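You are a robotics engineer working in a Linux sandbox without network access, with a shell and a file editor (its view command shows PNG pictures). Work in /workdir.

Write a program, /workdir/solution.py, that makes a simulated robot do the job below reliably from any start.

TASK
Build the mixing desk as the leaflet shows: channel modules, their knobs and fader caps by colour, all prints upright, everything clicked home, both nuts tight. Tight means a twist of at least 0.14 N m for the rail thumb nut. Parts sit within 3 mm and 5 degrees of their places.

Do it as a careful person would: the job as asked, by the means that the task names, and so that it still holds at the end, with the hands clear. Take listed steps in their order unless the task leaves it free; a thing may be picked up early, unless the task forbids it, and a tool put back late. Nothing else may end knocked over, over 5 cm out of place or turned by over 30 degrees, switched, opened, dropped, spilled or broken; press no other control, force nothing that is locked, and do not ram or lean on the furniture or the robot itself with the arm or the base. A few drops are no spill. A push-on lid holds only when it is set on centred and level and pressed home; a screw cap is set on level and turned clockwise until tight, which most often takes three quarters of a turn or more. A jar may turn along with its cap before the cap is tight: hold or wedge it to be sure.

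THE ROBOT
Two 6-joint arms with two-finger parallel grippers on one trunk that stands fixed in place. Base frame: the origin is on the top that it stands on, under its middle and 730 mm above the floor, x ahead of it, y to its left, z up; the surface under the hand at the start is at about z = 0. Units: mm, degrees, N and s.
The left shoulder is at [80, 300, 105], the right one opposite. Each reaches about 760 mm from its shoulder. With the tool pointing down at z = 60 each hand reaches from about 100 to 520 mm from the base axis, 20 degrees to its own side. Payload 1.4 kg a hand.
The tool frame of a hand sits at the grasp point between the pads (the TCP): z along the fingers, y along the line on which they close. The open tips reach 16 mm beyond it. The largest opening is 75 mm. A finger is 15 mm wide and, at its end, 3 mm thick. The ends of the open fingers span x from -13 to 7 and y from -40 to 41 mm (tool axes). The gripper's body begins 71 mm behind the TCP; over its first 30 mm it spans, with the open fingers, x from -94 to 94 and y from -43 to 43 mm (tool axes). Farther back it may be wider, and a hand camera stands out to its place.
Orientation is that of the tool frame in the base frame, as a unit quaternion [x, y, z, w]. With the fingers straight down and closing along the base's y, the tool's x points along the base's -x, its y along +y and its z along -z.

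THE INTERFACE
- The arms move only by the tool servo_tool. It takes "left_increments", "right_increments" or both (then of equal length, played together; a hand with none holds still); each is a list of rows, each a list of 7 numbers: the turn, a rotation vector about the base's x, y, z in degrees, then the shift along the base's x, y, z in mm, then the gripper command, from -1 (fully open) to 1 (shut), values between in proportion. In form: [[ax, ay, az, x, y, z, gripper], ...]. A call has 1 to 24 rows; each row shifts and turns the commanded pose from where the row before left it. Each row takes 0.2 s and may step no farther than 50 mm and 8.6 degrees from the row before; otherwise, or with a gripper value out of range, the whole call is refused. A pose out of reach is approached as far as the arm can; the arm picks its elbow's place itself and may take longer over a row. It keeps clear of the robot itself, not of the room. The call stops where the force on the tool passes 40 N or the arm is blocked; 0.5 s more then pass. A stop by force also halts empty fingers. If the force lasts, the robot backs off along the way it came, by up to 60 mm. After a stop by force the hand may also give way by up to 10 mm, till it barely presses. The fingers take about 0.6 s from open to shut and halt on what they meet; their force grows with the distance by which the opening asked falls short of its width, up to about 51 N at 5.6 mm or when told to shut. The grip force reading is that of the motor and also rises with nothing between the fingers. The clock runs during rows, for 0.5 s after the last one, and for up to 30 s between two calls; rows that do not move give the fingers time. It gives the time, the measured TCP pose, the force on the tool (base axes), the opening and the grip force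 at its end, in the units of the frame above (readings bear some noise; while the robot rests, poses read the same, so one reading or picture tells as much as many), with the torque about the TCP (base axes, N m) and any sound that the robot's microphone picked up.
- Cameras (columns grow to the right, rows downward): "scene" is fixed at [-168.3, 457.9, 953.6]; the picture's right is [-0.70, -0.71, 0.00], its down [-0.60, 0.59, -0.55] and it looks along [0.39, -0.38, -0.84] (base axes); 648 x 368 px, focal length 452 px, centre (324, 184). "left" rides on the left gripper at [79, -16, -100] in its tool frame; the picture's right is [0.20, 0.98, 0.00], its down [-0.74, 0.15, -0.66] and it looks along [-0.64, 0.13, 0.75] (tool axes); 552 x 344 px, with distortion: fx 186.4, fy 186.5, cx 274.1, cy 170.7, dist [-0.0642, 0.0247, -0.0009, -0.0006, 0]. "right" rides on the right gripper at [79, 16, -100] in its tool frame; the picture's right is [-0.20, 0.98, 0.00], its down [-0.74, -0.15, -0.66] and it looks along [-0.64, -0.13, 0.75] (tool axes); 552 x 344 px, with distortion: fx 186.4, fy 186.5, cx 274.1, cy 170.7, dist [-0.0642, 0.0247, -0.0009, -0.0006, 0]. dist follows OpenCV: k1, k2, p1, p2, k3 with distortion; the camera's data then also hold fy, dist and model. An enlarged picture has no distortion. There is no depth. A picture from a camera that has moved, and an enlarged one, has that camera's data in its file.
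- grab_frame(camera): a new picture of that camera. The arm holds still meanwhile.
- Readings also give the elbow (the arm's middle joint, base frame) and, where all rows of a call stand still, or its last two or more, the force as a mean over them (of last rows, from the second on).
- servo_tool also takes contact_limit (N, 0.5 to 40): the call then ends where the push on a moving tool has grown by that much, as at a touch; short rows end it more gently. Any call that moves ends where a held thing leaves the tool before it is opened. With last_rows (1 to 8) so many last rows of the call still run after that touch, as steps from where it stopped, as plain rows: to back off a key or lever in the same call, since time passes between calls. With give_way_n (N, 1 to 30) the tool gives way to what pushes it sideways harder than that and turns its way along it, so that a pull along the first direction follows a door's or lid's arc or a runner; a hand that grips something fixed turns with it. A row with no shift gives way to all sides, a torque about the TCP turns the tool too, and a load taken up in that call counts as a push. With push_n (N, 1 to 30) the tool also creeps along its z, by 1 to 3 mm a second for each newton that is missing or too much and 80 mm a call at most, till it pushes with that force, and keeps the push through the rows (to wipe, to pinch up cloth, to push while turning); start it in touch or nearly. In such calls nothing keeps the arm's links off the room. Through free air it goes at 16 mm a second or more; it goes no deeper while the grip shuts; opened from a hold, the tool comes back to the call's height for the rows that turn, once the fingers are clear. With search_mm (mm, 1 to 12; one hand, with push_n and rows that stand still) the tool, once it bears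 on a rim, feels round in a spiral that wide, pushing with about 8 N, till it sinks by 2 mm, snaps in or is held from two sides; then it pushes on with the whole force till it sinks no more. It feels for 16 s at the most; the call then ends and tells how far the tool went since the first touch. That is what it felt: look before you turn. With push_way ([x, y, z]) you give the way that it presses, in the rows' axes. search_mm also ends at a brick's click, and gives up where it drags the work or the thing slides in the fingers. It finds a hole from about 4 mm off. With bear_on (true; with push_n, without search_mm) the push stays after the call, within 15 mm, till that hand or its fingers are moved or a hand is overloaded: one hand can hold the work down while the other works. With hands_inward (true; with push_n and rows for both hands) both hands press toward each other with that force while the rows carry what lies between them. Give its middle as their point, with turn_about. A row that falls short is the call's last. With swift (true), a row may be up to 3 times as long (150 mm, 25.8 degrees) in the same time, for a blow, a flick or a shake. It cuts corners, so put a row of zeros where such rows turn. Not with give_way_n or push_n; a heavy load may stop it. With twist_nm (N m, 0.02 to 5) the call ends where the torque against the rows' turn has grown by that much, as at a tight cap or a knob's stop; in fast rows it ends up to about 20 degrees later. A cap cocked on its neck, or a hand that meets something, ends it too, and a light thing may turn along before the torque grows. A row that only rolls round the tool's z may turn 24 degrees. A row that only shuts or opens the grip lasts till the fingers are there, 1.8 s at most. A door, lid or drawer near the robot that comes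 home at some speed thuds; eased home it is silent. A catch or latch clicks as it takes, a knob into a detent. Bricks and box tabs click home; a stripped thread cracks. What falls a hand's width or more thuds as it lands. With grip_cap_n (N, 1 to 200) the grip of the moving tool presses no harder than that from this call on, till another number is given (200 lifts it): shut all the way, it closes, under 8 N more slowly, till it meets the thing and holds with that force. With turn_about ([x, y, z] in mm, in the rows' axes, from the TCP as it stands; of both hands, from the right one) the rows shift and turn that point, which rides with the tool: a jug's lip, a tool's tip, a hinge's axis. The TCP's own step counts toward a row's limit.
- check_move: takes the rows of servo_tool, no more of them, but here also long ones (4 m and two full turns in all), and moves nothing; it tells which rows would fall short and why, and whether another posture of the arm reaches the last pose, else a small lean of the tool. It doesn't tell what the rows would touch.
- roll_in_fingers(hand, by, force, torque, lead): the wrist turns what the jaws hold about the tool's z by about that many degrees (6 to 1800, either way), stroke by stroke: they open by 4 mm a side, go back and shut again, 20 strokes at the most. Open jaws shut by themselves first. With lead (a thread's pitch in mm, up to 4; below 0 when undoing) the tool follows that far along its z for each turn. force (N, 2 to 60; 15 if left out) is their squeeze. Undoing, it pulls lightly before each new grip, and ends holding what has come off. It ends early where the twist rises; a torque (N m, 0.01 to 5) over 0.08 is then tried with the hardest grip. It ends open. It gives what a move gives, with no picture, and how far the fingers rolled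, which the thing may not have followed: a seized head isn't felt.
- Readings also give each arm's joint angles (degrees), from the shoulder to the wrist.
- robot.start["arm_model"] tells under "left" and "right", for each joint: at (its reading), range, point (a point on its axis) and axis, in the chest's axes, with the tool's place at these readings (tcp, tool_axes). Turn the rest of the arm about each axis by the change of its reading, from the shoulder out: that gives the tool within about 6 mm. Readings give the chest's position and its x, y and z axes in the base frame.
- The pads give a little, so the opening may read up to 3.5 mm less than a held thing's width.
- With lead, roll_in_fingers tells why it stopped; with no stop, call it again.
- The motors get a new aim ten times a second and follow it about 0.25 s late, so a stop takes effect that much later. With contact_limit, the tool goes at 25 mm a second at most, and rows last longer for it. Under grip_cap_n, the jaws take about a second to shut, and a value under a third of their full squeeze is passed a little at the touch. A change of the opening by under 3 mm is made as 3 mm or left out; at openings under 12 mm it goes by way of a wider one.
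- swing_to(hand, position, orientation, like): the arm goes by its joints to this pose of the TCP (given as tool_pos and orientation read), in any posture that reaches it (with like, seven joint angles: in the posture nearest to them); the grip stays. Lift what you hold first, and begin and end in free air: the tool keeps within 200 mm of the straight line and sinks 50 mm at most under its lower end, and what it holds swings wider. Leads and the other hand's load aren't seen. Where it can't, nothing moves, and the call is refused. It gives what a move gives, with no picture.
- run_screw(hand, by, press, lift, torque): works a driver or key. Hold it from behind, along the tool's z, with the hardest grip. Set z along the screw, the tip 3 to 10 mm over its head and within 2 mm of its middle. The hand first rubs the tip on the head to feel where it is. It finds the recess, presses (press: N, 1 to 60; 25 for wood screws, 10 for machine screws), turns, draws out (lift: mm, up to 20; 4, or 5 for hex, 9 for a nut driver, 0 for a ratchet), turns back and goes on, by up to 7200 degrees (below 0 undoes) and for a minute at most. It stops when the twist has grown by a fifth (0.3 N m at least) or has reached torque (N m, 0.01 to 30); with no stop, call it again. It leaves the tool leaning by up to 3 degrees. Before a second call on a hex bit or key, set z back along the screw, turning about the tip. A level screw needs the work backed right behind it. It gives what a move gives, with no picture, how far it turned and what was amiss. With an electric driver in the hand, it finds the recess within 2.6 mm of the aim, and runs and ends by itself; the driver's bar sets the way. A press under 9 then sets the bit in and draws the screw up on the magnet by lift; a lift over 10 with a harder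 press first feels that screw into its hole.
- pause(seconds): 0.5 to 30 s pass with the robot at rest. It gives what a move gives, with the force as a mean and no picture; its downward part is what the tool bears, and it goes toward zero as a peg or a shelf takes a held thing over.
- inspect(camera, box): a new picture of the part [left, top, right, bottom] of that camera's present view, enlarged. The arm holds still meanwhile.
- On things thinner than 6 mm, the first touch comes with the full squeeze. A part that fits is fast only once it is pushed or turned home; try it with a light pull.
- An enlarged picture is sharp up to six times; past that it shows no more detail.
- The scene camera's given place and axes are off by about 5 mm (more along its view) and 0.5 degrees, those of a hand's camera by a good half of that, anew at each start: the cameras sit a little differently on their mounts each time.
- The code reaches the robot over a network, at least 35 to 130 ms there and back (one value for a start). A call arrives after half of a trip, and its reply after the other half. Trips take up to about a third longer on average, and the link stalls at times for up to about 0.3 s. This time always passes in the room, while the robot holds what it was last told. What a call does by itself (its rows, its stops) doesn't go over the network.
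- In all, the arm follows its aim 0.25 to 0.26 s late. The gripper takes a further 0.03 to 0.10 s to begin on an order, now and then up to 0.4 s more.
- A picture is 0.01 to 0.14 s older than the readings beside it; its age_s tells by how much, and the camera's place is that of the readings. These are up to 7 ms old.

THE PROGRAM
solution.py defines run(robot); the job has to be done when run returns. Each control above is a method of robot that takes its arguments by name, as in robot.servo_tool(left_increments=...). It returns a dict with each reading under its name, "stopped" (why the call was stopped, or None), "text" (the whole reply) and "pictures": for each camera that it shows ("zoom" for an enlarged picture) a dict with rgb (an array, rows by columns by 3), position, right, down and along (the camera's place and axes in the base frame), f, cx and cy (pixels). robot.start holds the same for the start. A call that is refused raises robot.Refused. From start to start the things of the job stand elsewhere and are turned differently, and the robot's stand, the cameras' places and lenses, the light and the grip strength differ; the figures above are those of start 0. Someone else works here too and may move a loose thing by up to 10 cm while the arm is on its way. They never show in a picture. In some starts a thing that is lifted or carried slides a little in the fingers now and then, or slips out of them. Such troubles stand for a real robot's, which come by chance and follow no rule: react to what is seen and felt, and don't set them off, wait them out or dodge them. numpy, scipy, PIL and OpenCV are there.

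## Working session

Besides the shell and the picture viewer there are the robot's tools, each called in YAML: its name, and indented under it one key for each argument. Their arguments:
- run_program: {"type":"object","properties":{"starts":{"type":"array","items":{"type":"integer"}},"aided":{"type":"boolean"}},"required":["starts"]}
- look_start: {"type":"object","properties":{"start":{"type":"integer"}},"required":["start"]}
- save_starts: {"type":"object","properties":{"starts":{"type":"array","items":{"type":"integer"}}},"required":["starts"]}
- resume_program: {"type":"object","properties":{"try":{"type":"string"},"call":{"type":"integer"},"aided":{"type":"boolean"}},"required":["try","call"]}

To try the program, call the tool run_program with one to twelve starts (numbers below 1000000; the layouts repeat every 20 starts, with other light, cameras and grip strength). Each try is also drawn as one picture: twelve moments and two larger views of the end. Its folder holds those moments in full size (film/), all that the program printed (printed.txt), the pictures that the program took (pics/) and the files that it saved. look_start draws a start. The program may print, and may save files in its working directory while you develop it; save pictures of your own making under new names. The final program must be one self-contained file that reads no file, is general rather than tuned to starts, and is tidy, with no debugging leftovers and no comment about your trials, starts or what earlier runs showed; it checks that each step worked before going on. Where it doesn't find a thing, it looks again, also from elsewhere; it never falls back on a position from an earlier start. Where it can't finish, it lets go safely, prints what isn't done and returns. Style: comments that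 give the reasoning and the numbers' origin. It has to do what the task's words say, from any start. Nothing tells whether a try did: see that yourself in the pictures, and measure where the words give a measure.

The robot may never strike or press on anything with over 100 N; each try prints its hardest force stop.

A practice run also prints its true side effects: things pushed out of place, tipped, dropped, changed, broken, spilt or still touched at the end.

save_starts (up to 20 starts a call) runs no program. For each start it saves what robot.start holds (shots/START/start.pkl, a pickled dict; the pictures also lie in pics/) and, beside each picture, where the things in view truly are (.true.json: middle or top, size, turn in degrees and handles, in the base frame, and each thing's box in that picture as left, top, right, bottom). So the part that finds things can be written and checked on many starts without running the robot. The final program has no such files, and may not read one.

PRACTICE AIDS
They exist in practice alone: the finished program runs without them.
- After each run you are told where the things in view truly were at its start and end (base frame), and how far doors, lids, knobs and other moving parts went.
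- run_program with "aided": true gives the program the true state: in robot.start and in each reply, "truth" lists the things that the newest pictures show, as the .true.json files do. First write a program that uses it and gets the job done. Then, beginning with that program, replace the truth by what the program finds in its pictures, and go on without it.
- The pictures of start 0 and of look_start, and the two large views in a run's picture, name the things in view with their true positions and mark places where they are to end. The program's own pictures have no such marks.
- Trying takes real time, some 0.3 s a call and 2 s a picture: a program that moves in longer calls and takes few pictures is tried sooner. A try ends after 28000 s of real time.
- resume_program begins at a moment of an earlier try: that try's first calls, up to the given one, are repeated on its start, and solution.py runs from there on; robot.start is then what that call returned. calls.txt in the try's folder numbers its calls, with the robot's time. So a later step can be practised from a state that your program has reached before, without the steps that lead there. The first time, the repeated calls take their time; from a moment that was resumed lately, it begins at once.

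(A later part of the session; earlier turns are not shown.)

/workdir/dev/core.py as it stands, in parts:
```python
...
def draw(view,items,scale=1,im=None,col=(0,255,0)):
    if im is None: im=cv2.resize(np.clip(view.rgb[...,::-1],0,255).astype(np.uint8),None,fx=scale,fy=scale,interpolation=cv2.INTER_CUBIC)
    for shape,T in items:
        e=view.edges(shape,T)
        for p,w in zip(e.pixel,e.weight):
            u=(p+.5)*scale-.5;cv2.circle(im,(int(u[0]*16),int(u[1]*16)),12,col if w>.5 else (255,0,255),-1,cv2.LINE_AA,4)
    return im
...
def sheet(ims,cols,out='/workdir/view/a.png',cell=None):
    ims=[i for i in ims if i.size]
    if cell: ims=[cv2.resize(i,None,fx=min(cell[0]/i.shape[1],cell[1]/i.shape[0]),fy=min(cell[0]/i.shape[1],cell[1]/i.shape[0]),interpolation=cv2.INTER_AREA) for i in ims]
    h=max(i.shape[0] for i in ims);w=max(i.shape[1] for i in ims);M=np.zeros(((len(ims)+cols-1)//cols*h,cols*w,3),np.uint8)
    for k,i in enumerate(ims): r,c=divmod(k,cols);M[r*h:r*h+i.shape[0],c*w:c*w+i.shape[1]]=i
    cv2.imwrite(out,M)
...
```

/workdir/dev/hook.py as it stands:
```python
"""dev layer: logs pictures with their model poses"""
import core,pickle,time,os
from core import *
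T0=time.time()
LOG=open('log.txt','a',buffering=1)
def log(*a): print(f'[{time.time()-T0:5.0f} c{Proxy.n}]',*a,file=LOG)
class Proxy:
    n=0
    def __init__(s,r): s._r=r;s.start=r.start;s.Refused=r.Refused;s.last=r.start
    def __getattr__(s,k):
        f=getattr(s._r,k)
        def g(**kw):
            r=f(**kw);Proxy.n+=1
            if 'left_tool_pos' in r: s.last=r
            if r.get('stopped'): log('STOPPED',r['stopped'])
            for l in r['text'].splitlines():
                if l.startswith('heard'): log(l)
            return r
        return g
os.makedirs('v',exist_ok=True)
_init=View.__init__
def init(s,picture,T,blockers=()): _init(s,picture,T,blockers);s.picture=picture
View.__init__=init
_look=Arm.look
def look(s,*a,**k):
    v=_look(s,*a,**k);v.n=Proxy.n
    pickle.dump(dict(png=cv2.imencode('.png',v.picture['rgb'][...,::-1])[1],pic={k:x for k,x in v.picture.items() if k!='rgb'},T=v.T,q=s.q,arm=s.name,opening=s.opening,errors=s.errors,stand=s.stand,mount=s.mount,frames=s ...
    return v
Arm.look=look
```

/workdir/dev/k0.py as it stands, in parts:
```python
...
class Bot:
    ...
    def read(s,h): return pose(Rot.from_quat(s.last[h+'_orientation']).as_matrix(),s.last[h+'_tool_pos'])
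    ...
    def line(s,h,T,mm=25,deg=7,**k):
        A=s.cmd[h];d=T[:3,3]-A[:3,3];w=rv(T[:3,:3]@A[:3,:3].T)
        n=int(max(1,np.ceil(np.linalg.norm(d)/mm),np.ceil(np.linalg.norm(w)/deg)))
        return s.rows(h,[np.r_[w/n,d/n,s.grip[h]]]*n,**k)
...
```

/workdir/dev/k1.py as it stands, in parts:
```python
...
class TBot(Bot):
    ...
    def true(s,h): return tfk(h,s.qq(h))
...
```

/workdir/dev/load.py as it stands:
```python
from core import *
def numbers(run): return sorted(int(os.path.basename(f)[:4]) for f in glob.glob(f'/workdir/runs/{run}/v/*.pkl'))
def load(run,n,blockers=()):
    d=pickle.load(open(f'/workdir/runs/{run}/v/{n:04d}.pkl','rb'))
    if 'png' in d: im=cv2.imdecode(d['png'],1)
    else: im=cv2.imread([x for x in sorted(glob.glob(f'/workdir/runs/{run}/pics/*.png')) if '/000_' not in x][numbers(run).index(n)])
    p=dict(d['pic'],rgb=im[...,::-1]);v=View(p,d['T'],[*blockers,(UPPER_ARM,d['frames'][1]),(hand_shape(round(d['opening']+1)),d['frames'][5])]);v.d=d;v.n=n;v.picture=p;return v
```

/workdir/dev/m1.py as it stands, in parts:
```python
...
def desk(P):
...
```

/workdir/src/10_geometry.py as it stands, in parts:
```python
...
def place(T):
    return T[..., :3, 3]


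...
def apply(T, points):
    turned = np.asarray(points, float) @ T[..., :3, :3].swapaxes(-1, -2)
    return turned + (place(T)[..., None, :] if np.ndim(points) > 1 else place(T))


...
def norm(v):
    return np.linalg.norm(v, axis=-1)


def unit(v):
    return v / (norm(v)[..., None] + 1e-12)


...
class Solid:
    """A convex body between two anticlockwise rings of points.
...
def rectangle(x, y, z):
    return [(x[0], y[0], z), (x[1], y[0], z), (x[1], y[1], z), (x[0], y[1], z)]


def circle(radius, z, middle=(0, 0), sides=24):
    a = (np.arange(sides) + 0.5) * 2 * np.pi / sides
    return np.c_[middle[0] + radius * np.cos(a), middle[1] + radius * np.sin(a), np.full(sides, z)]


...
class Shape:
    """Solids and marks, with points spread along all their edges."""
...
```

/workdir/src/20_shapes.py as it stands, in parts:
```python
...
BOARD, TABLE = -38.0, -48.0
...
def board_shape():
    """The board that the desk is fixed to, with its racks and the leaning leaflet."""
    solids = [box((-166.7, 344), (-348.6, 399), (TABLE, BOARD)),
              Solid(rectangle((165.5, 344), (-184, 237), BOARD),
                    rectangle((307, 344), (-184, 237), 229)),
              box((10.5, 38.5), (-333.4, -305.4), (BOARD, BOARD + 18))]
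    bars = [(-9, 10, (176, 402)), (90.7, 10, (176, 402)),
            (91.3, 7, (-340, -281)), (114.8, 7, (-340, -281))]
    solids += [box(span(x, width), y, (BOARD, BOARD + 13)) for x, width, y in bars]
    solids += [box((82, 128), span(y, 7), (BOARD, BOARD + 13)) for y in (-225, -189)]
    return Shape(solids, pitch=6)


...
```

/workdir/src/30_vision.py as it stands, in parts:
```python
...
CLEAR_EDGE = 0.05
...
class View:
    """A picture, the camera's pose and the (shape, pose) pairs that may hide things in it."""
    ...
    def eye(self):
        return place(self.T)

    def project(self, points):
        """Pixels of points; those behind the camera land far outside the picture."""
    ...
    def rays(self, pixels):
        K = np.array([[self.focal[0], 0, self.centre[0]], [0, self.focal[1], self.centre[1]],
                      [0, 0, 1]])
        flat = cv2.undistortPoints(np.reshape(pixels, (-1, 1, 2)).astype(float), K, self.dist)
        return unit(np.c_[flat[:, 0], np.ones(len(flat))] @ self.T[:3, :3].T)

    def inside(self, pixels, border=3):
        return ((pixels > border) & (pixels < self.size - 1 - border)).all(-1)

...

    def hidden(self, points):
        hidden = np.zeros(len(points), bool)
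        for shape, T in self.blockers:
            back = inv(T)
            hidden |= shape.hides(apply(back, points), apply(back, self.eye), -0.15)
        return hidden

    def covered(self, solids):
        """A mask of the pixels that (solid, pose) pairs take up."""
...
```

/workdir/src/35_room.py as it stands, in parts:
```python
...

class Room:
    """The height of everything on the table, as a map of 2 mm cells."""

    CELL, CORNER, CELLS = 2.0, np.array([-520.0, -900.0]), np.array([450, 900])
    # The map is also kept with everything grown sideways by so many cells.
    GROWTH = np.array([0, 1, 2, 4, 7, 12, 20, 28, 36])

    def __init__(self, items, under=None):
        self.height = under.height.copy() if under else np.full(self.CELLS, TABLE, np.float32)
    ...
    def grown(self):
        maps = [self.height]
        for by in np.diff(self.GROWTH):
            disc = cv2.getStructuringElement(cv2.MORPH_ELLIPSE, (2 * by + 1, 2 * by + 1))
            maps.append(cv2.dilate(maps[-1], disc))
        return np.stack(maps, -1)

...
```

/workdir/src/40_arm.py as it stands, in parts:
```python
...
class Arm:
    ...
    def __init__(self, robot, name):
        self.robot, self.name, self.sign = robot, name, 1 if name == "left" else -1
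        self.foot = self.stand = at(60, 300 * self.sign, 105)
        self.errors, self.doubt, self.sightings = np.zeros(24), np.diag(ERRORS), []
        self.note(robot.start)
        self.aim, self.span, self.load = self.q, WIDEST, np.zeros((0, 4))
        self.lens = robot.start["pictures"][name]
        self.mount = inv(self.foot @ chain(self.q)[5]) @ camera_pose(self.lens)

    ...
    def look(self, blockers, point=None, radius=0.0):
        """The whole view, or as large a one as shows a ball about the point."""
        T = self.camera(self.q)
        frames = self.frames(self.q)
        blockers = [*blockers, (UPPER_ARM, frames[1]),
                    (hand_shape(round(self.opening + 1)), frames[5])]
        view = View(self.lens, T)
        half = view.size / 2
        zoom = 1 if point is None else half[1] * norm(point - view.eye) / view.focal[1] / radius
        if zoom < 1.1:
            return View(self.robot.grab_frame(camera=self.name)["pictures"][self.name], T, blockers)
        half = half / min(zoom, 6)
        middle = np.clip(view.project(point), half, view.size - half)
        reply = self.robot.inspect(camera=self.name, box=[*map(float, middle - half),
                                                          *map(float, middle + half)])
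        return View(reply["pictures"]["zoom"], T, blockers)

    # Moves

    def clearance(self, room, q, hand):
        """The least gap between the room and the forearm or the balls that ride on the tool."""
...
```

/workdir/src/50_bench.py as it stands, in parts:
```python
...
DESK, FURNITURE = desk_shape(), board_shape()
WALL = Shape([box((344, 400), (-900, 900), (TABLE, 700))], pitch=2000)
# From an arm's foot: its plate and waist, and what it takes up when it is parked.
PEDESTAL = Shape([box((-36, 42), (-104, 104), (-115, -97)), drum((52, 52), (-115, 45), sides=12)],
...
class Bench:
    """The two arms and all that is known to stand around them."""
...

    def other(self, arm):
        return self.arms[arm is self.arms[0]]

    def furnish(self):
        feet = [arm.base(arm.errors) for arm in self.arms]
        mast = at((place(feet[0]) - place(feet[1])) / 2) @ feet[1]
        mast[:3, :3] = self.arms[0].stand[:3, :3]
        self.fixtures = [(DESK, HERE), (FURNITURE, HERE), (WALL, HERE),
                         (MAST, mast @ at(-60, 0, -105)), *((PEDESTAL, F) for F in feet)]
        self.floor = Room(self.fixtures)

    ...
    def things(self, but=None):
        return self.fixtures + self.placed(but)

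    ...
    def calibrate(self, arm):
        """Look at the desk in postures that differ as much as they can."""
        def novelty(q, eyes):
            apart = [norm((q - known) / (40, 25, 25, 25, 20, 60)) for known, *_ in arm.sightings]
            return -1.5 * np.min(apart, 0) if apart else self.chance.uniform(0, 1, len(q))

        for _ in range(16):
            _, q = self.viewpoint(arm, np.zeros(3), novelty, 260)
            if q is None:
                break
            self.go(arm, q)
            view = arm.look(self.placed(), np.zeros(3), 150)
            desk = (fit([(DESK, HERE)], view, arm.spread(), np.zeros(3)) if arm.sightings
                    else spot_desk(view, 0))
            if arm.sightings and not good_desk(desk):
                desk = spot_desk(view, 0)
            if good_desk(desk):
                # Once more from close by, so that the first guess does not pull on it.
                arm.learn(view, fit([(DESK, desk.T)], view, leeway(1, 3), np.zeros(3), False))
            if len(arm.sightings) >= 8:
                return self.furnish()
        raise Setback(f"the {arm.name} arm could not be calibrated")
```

View /workdir/view/a.png

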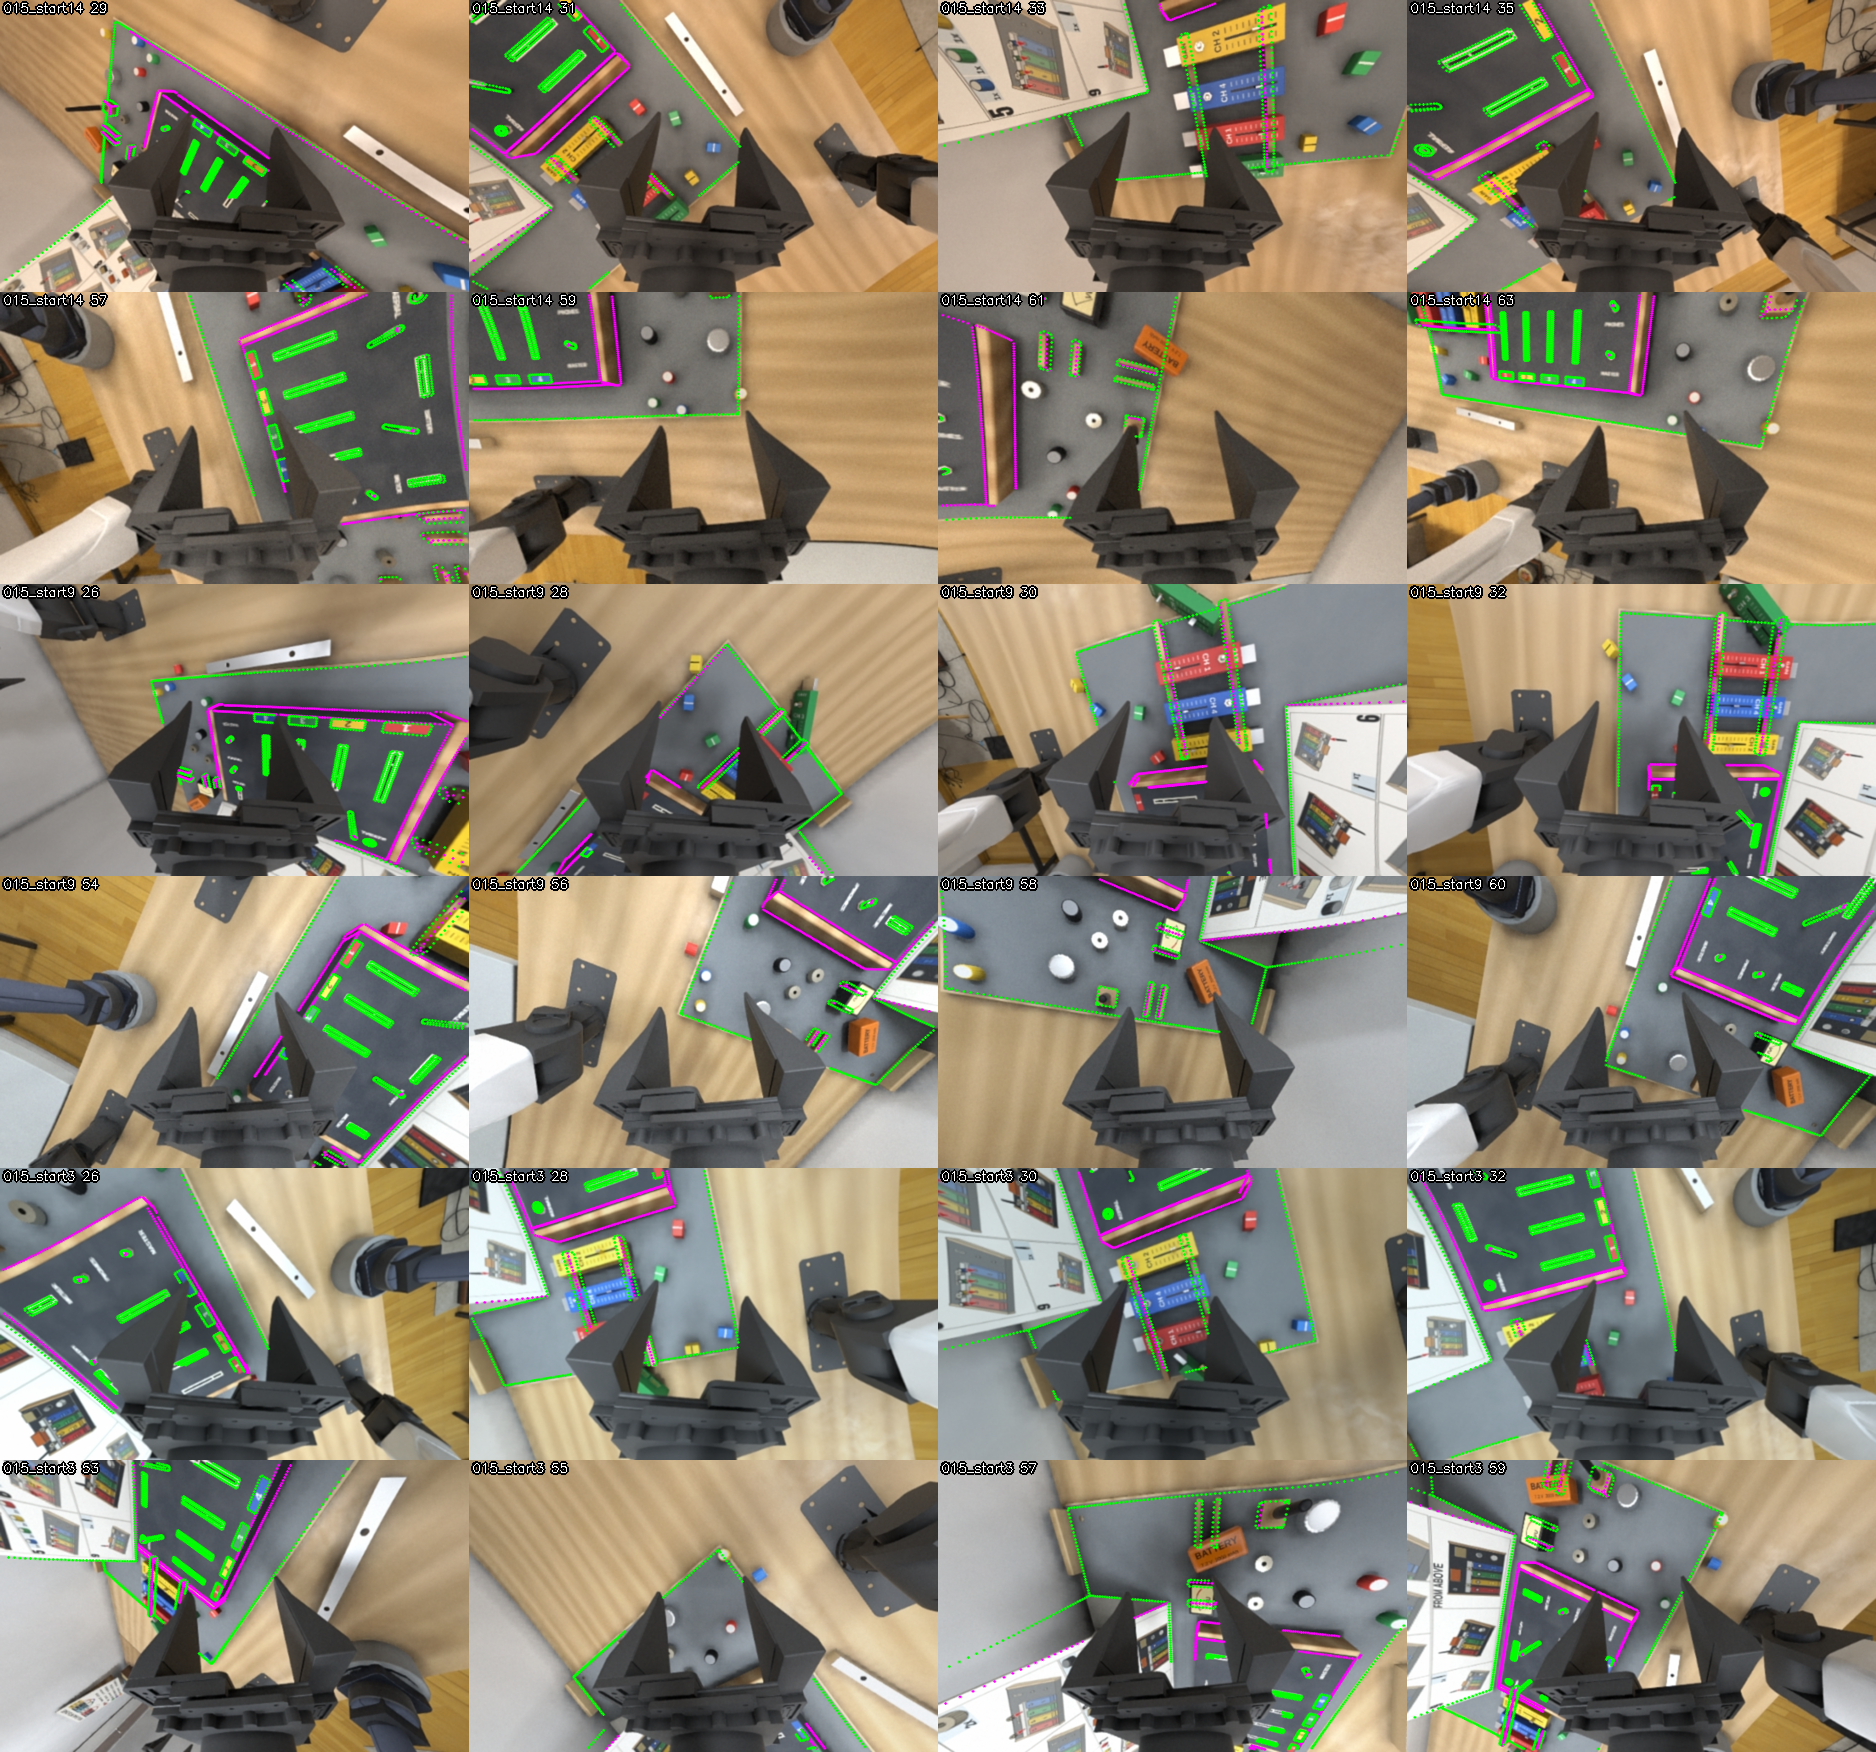

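```bash
cd /workdir && python3 - <<'E'
import sys;sys.path.insert(0,'/workdir/dev')
from load import *
import collections
S=collections.defaultdict(list)
for s in range(20):
  st=pickle.load(open(f'shots/{s}/start.pkl','rb'))
  for h in ('left','right'):
    rgb=cv2.GaussianBlur(st['pictures'][h]['rgb'],(0,0),.8);hsv=cv2.cvtColor(rgb.astype(np.float32)/255,cv2.COLOR_RGB2HSV)
    hsv[...,0]=(hsv[...,0]+40)%360-40
    for t in json.load(open(f'shots/{s}/pics/000_{h}.true.json'))['things']:
        n=t['name'].split()[0];l,tp,r,b=t['box']
        if n not in('red','yellow','green','blue','plug-in'): continue
        p=hsv[max(tp-12,0):b+12,max(l-12,0):r+12].reshape(-1,3);c={'red':0,'yellow':48,'green':140,'blue':220,'plug-in':25}[n]
        m=(abs(p[:,0]-c)<(25 if c>100 else 11))&(p[:,1]>(.35 if c>100 else .6))&(p[:,2]>.15)
        if m.sum()>60:S[n].append(np.r_[np.median(p[m],0),np.percentile(p[m,1],20)])
    w=hsv[120:200,20:110].reshape(-1,3) if h=='right' else hsv[120:200,440:530].reshape(-1,3);w=w[(w[:,1]>.25)&(abs(w[:,0]-35)<15)]
    if len(w)>5000:S['table'].append(np.r_[np.median(w,0),np.percentile(w[:,1],99)])
for k,v in S.items(): v=np.array(v);print(k,len(v),'min',v.min(0),'med',np.median(v,0),'max',v.max(0))
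E
```

```text
Traceback (most recent call last):
  File "<stdin>", line 11, in <module>
KeyError: 'box'
```

```bash
cd /workdir && python3 - <<'E'
import sys;sys.path.insert(0,'/workdir/dev')
from load import *
import collections
S=collections.defaultdict(list)
for s in range(20):
  st=pickle.load(open(f'shots/{s}/start.pkl','rb'))
  for h in ('left','right'):
    rgb=cv2.GaussianBlur(st['pictures'][h]['rgb'],(0,0),.8);hsv=cv2.cvtColor(rgb.astype(np.float32)/255,cv2.COLOR_RGB2HSV)
    hsv[...,0]=(hsv[...,0]+40)%360-40
    for t in json.load(open(f'shots/{s}/pics/000_{h}.true.json'))['things']:
        if 'box' not in t: continue
        n=t['name'].split()[0];l,tp,r,b=t['box']
        if n not in('red','yellow','green','blue','plug-in'): continue
        p=hsv[max(tp-12,0):b+12,max(l-12,0):r+12].reshape(-1,3);c={'red':0,'yellow':48,'green':140,'blue':220,'plug-in':25}[n]
        m=(abs(p[:,0]-c)<(25 if c>100 else 11))&(p[:,1]>(.35 if c>100 else .6))&(p[:,2]>.15)
        if m.sum()>60:S[n].append(np.r_[np.median(p[m],0),np.percentile(p[m,1],20)])
    w=hsv[120:200,20:110].reshape(-1,3) if h=='right' else hsv[120:200,440:530].reshape(-1,3);w=w[(w[:,1]>.25)&(abs(w[:,0]-35)<15)]
    if len(w)>5000:S['table'].append(np.r_[np.median(w,0),np.percentile(w[:,1],99)])
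for k,v in S.items(): v=np.array(v);print(k,len(v),'min',v.min(0),'med',np.median(v,0),'max',v.max(0))
E
```

```text
red 22 min [0.   0.62 0.53 0.61] med [2.66 0.65 0.72 0.63] max [6.9  0.8  0.91 0.74]
green 24 min [118.24   0.43   0.33   0.39] med [132.55   0.48   0.56   0.43] max [144.58   0.59   0.82   0.53]
yellow 23 min [40.13  0.64  0.44  0.61] med [46.89  0.71  0.85  0.67] max [54.62  0.82  0.98  0.78]
blue 22 min [214.71   0.47   0.49   0.42] med [220.49   0.59   0.69   0.5 ] max [224.21   0.66   0.87   0.59]
table 40 min [26.47  0.27  0.58  0.31] med [34.2   0.38  0.76  0.42] max [41.74  0.53  0.99  0.68]
plug-in 13 min [23.89  0.74  0.5   0.65] med [25.56  0.77  0.7   0.71] max [29.2   0.82  0.87  0.73]
```

```bash
cd /workdir && python3 - <<'E'
s=open('/workdir/src/40_arm.py').read()
s=s.replace("""        self.lens = robot.start["pictures"][name]
""","""        self.lens, self.cast = robot.start["pictures"][name], np.ones(3)
""")
s=s.replace("""        if zoom < 1.1:
            return View(self.robot.grab_frame(camera=self.name)["pictures"][self.name], T, blockers)
        half = half / min(zoom, 6)
        middle = np.clip(view.project(point), half, view.size - half)
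        reply = self.robot.inspect(camera=self.name, box=[*map(float, middle - half),
                                                          *map(float, middle + half)])
        return View(reply["pictures"]["zoom"], T, blockers)
""","""        if zoom < 1.1:
            picture = self.robot.grab_frame(camera=self.name)["pictures"][self.name]
        else:
            half = half / min(zoom, 6)
            middle = np.clip(view.project(point), half, view.size - half)
            window = np.r_[middle - half, middle + half].tolist()
            picture = self.robot.inspect(camera=self.name, box=window)["pictures"]["zoom"]
        view = View(picture, T, blockers)
        view.rgb /= self.cast
        return view
""")
open('/workdir/src/40_arm.py','w').write(s)
s=open('/workdir/src/50_bench.py').read()
s=s.replace("""            if len(arm.sightings) >= 8:
                return self.furnish()
""","""                greys.append(np.median(view.paint(apply(desk.T, DESK_TOP)), 0))
            if len(arm.sightings) >= 8:
                tint = np.median(unit(np.array(greys) / DESK_GREY), 0)
                arm.cast = tint / tint.mean()
                return self.furnish()
""").replace("""        for _ in range(16):
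            _, q""","""        greys = []
        for _ in range(16):
            _, q""").replace("""WALL = Shape""","""# The desk's dark grey top shows each camera's colour cast.
DESK_TOP, DESK_GREY = 10.0 * np.mgrid[-9:10, -13:14, :1].reshape(3, -1).T, (62, 64, 70)
WALL = Shape""")
open('/workdir/src/50_bench.py','w').write(s)
s=open('/workdir/src/30_vision.py').read()
s=s.replace("""    def hidden(self, points):""","""    def paint(self, points):
        \"\"\"The colours at those of the points that are in view.\"\"\"
        pixels = self.project(points)
        column, row = np.rint(pixels[self.inside(pixels) & ~self.hidden(points)]).astype(int).T
        return self.rgb[row, column]

    def hidden(self, points):""")
open('/workdir/src/30_vision.py','w').write(s)
E
cat > src/55_blobs.py <<'E'


# --------------------------------------------------------------------------
# Searching for parts
# --------------------------------------------------------------------------

# Range of hue (degrees) and least saturation of each paint. The table's wood
# has a hue of about 35 and a saturation of up to 0.5.
TONES = {"red": (-20, 13, 0.45), "orange": (13, 32, 0.62), "yellow": (39, 66, 0.53),
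         "green": (95, 170, 0.3), "blue": (200, 245, 0.36)}

# middle: a point at the height of the board that lines up with it; way: its long axis.
Blob = namedtuple("Blob", "tone middle way radius")


def tones(rgb):
    """For each paint, which pixels of a picture have it."""
    hue, saturation, value = cv2.split(cv2.cvtColor(rgb, cv2.COLOR_RGB2HSV))
    return {name: ((hue - low) % 360 < high - low) & (saturation > least) & (value > 35)
            for name, (low, high, least) in TONES.items()}


def at_height(eye, rays, z):
    return eye + rays * ((z - eye[2]) / np.minimum(rays[..., 2:], -1e-3))


def disc(radius):
    return cv2.getStructuringElement(cv2.MORPH_ELLIPSE, (2 * radius + 1, 2 * radius + 1))


def blobs(view, wanted, thorough):
    """Patches of paint, then clusters of edges, that no known thing explains.

    wanted tells which points of the table are of interest. A thorough search
    also looks at what lies on top of known things.
    """
    rows, columns = np.indices(view.size[::-1])
    ground = at_height(view.eye, view.rays(np.c_[columns.ravel(), rows.ravel()]), BOARD)
    ground = ground.reshape(view.rgb.shape)
    kit = [(shape, T) for shape, T in view.blockers
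           if shape is FURNITURE or thorough and shape.marks]
    solids = [(s, T) for shape, T in view.blockers if all(shape is not k for k, _ in kit)
              for s in shape.solids]
    free = wanted(ground) & ~cv2.dilate(view.covered(solids + [(LEAFLET, HERE)]), disc(3)).view(bool)
    lines = np.zeros(free.shape, np.uint8)
    for shape, T in kit:
        edges = view.edges(shape, T)
        for pixel, across, length in zip(edges.pixel, edges.across, norm(edges.gain) * edges.length):
            half = across[::-1] * (1, -1) * length / 2
            cv2.line(lines, *np.rint([pixel - half, pixel + half]).astype(int), 1, 7)
    masks = {tone: mask & free for tone, mask in tones(view.rgb).items()}
    change = np.stack([cv2.Sobel(view.rgb, -1, k, 1 - k) / 8 for k in (0, 1)], -1)
    strength = norm(change).max(-1) / (cv2.blur(view.rgb.mean(-1), (7, 7)) + 20)
    masks[None] = (strength > 1.2 * CLEAR_EDGE) & free & (lines == 0)
    found = []
    for tone, mask in masks.items():
        mask = cv2.morphologyEx(mask.view(np.uint8), cv2.MORPH_CLOSE, disc(2 if tone else 4))
        count, labels = cv2.connectedComponents(cv2.morphologyEx(mask, cv2.MORPH_OPEN, disc(1)))
        for label in range(1, count):
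            points = ground[labels == label][:, :2].astype(np.float32)
            middle, sides, angle = cv2.minAreaRect(points)
            if len(points) >= 15 and min(sides) > 5 and max(sides) > 9:
                found.append(Blob(tone, np.r_[middle, BOARD], angle + 90 * (sides[1] > sides[0]),
                                  np.hypot(*sides) / 2))
    return found
E
python3 - <<'E'
s=open('/workdir/src/20_shapes.py').read()
s=s.replace("""    solids = [box((-166.7, 344), (-348.6, 399), (TABLE, BOARD)),
              Solid(rectangle((165.5, 344), (-184, 237), BOARD),
                    rectangle((307, 344), (-184, 237), 229)),
""","""    solids = [box((-166.7, 344), (-348.6, 399), (TABLE, BOARD)),
""").replace('''"""The board that the desk is fixed to, with its racks and the leaning leaflet."""''','''"""The board that the desk is fixed to, with the aerial's block and the racks' bars."""''')
open('/workdir/src/20_shapes.py','w').write(s)
s=open('/workdir/src/50_bench.py').read()
s=s.replace("""WALL = Shape([box((344, 400), (-900, 900), (TABLE, 700))], pitch=2000)
""","""# The leaflet on its easel, and the wall behind the board.
BACKDROP = Shape([Solid(rectangle((165.5, 344), (-184, 237), BOARD),
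                        rectangle((307, 344), (-184, 237), 229)),
                  box((344, 400), (-900, 900), (TABLE, 700))], pitch=2000)
""").replace("(WALL, HERE)","(BACKDROP, HERE)")
s=s.replace("""    def other(self, arm):""","""    def in_reach(self, points):
        \"\"\"Which places of the table a hand can get at.\"\"\"
        feet = np.array([place(arm.stand)[:2] for arm in self.arms])
        near = norm(points[..., None, :2] - feet).min(-1) < 640
        return near & (points[..., 0] > feet[:, 0].mean() - 80) & (points[..., 0] < 315)

    def other(self, arm):""")
open('/workdir/src/50_bench.py','w').write(s)
s=open('/workdir/src/55_blobs.py').read()
s=s.replace("solids + [(LEAFLET, HERE)]","solids")
open('/workdir/src/55_blobs.py','w').write(s)
s=open('/workdir/src/35_room.py').read()
s=s.replace("""            disc = cv2.getStructuringElement(cv2.MORPH_ELLIPSE, (2 * by + 1, 2 * by + 1))
            maps.append(cv2.dilate(maps[-1], disc))""","""            maps.append(cv2.dilate(maps[-1], disc(by)))""").replace("class Room:","""def disc(radius):
    return cv2.getStructuringElement(cv2.MORPH_ELLIPSE, (2 * radius + 1, 2 * radius + 1))


class Room:""")
open('/workdir/src/35_room.py','w').write(s)
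s=open('/workdir/src/55_blobs.py').read()
s=s.replace("""def disc(radius):
    return cv2.getStructuringElement(cv2.MORPH_ELLIPSE, (2 * radius + 1, 2 * radius + 1))


""","")
open('/workdir/src/55_blobs.py','w').write(s)
E
cat >> dev/load.py <<'E'
def bench(run,parts=()):
    s=int(run.split('start')[1])
    class Rb: start=pickle.load(open(f'/workdir/shots/{s%20}/start.pkl','rb'))
    b=Bench(Rb,list(parts))
    for n in numbers(run):
        d=pickle.load(open(f'/workdir/runs/{run}/v/{n:04d}.pkl','rb'));a=b.arms[d['arm']=='right'];a.errors,a.stand,a.mount=d['errors'],d['stand'],d['mount'];a.cast=d.get('cast',np.ones(3))
    b.furnish();return b
def show_blobs(v,B,sc=1):
    im=draw(v,[],sc)
    for bl in B:
        u=v.project(bl.middle)*sc;r=bl.radius*v.focal[0]/((bl.middle-v.eye)@v.T[:3,2])*sc
        cv2.circle(im,u.astype(int),int(r),{'red':(0,0,255),'green':(0,255,0),'blue':(255,0,0),'yellow':(0,255,255),'orange':(0,128,255),None:(255,0,255)}[bl.tone],1)
    return im
E
sed -i "s/errors=s.errors,/errors=s.errors,cast=s.cast,/" dev/hook.py
sed -i "s/;v.d=d;v.n=n;/;v.rgb\/=d.get('cast',1);v.d=d;v.n=n;/" dev/load.py
python3 - <<'E'
import sys;sys.path.insert(0,'/workdir/dev')
from load import *
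ims=[]
for run in ('015_start14','015_start9','015_start7'):
  b=bench(run);N=numbers(run);cast={}
  for h in ('left','right'):
    g=[np.median(load(run,n).paint(DESK_TOP),0) for n in N[3:] if 'dist' not in load(run,n).picture and load(run,n).d['arm']==h];print(run,h,np.median(g,0));t=np.median(unit(np.array(g)/DESK_GREY),0);cast[h]=t/t.mean()
  for n in [n for n in N[3:] if 'dist' in load(run,n).picture][:8]:
    v=load(run,n,b.things());v.rgb/=cast[v.d['arm']];t=time.time();B=blobs(v,lambda p:b.in_reach(p)&(norm(p-v.eye)<430),False);t=time.time()-t
    ims.append(label(show_blobs(v,B,.85),f'{run} {n} {t:.2f}'))
sheet(ims,4)
E
```

```text
015_start14 left [83.61 78.79 76.84]
015_start14 right [101.47  99.18  97.52]
015_start9 left [76.11 80.09 87.71]
015_start9 right [83.91 90.76 99.84]
015_start7 left [ 96.4   96.53 100.37]
015_start7 right [90.69 91.16 95.25]
```

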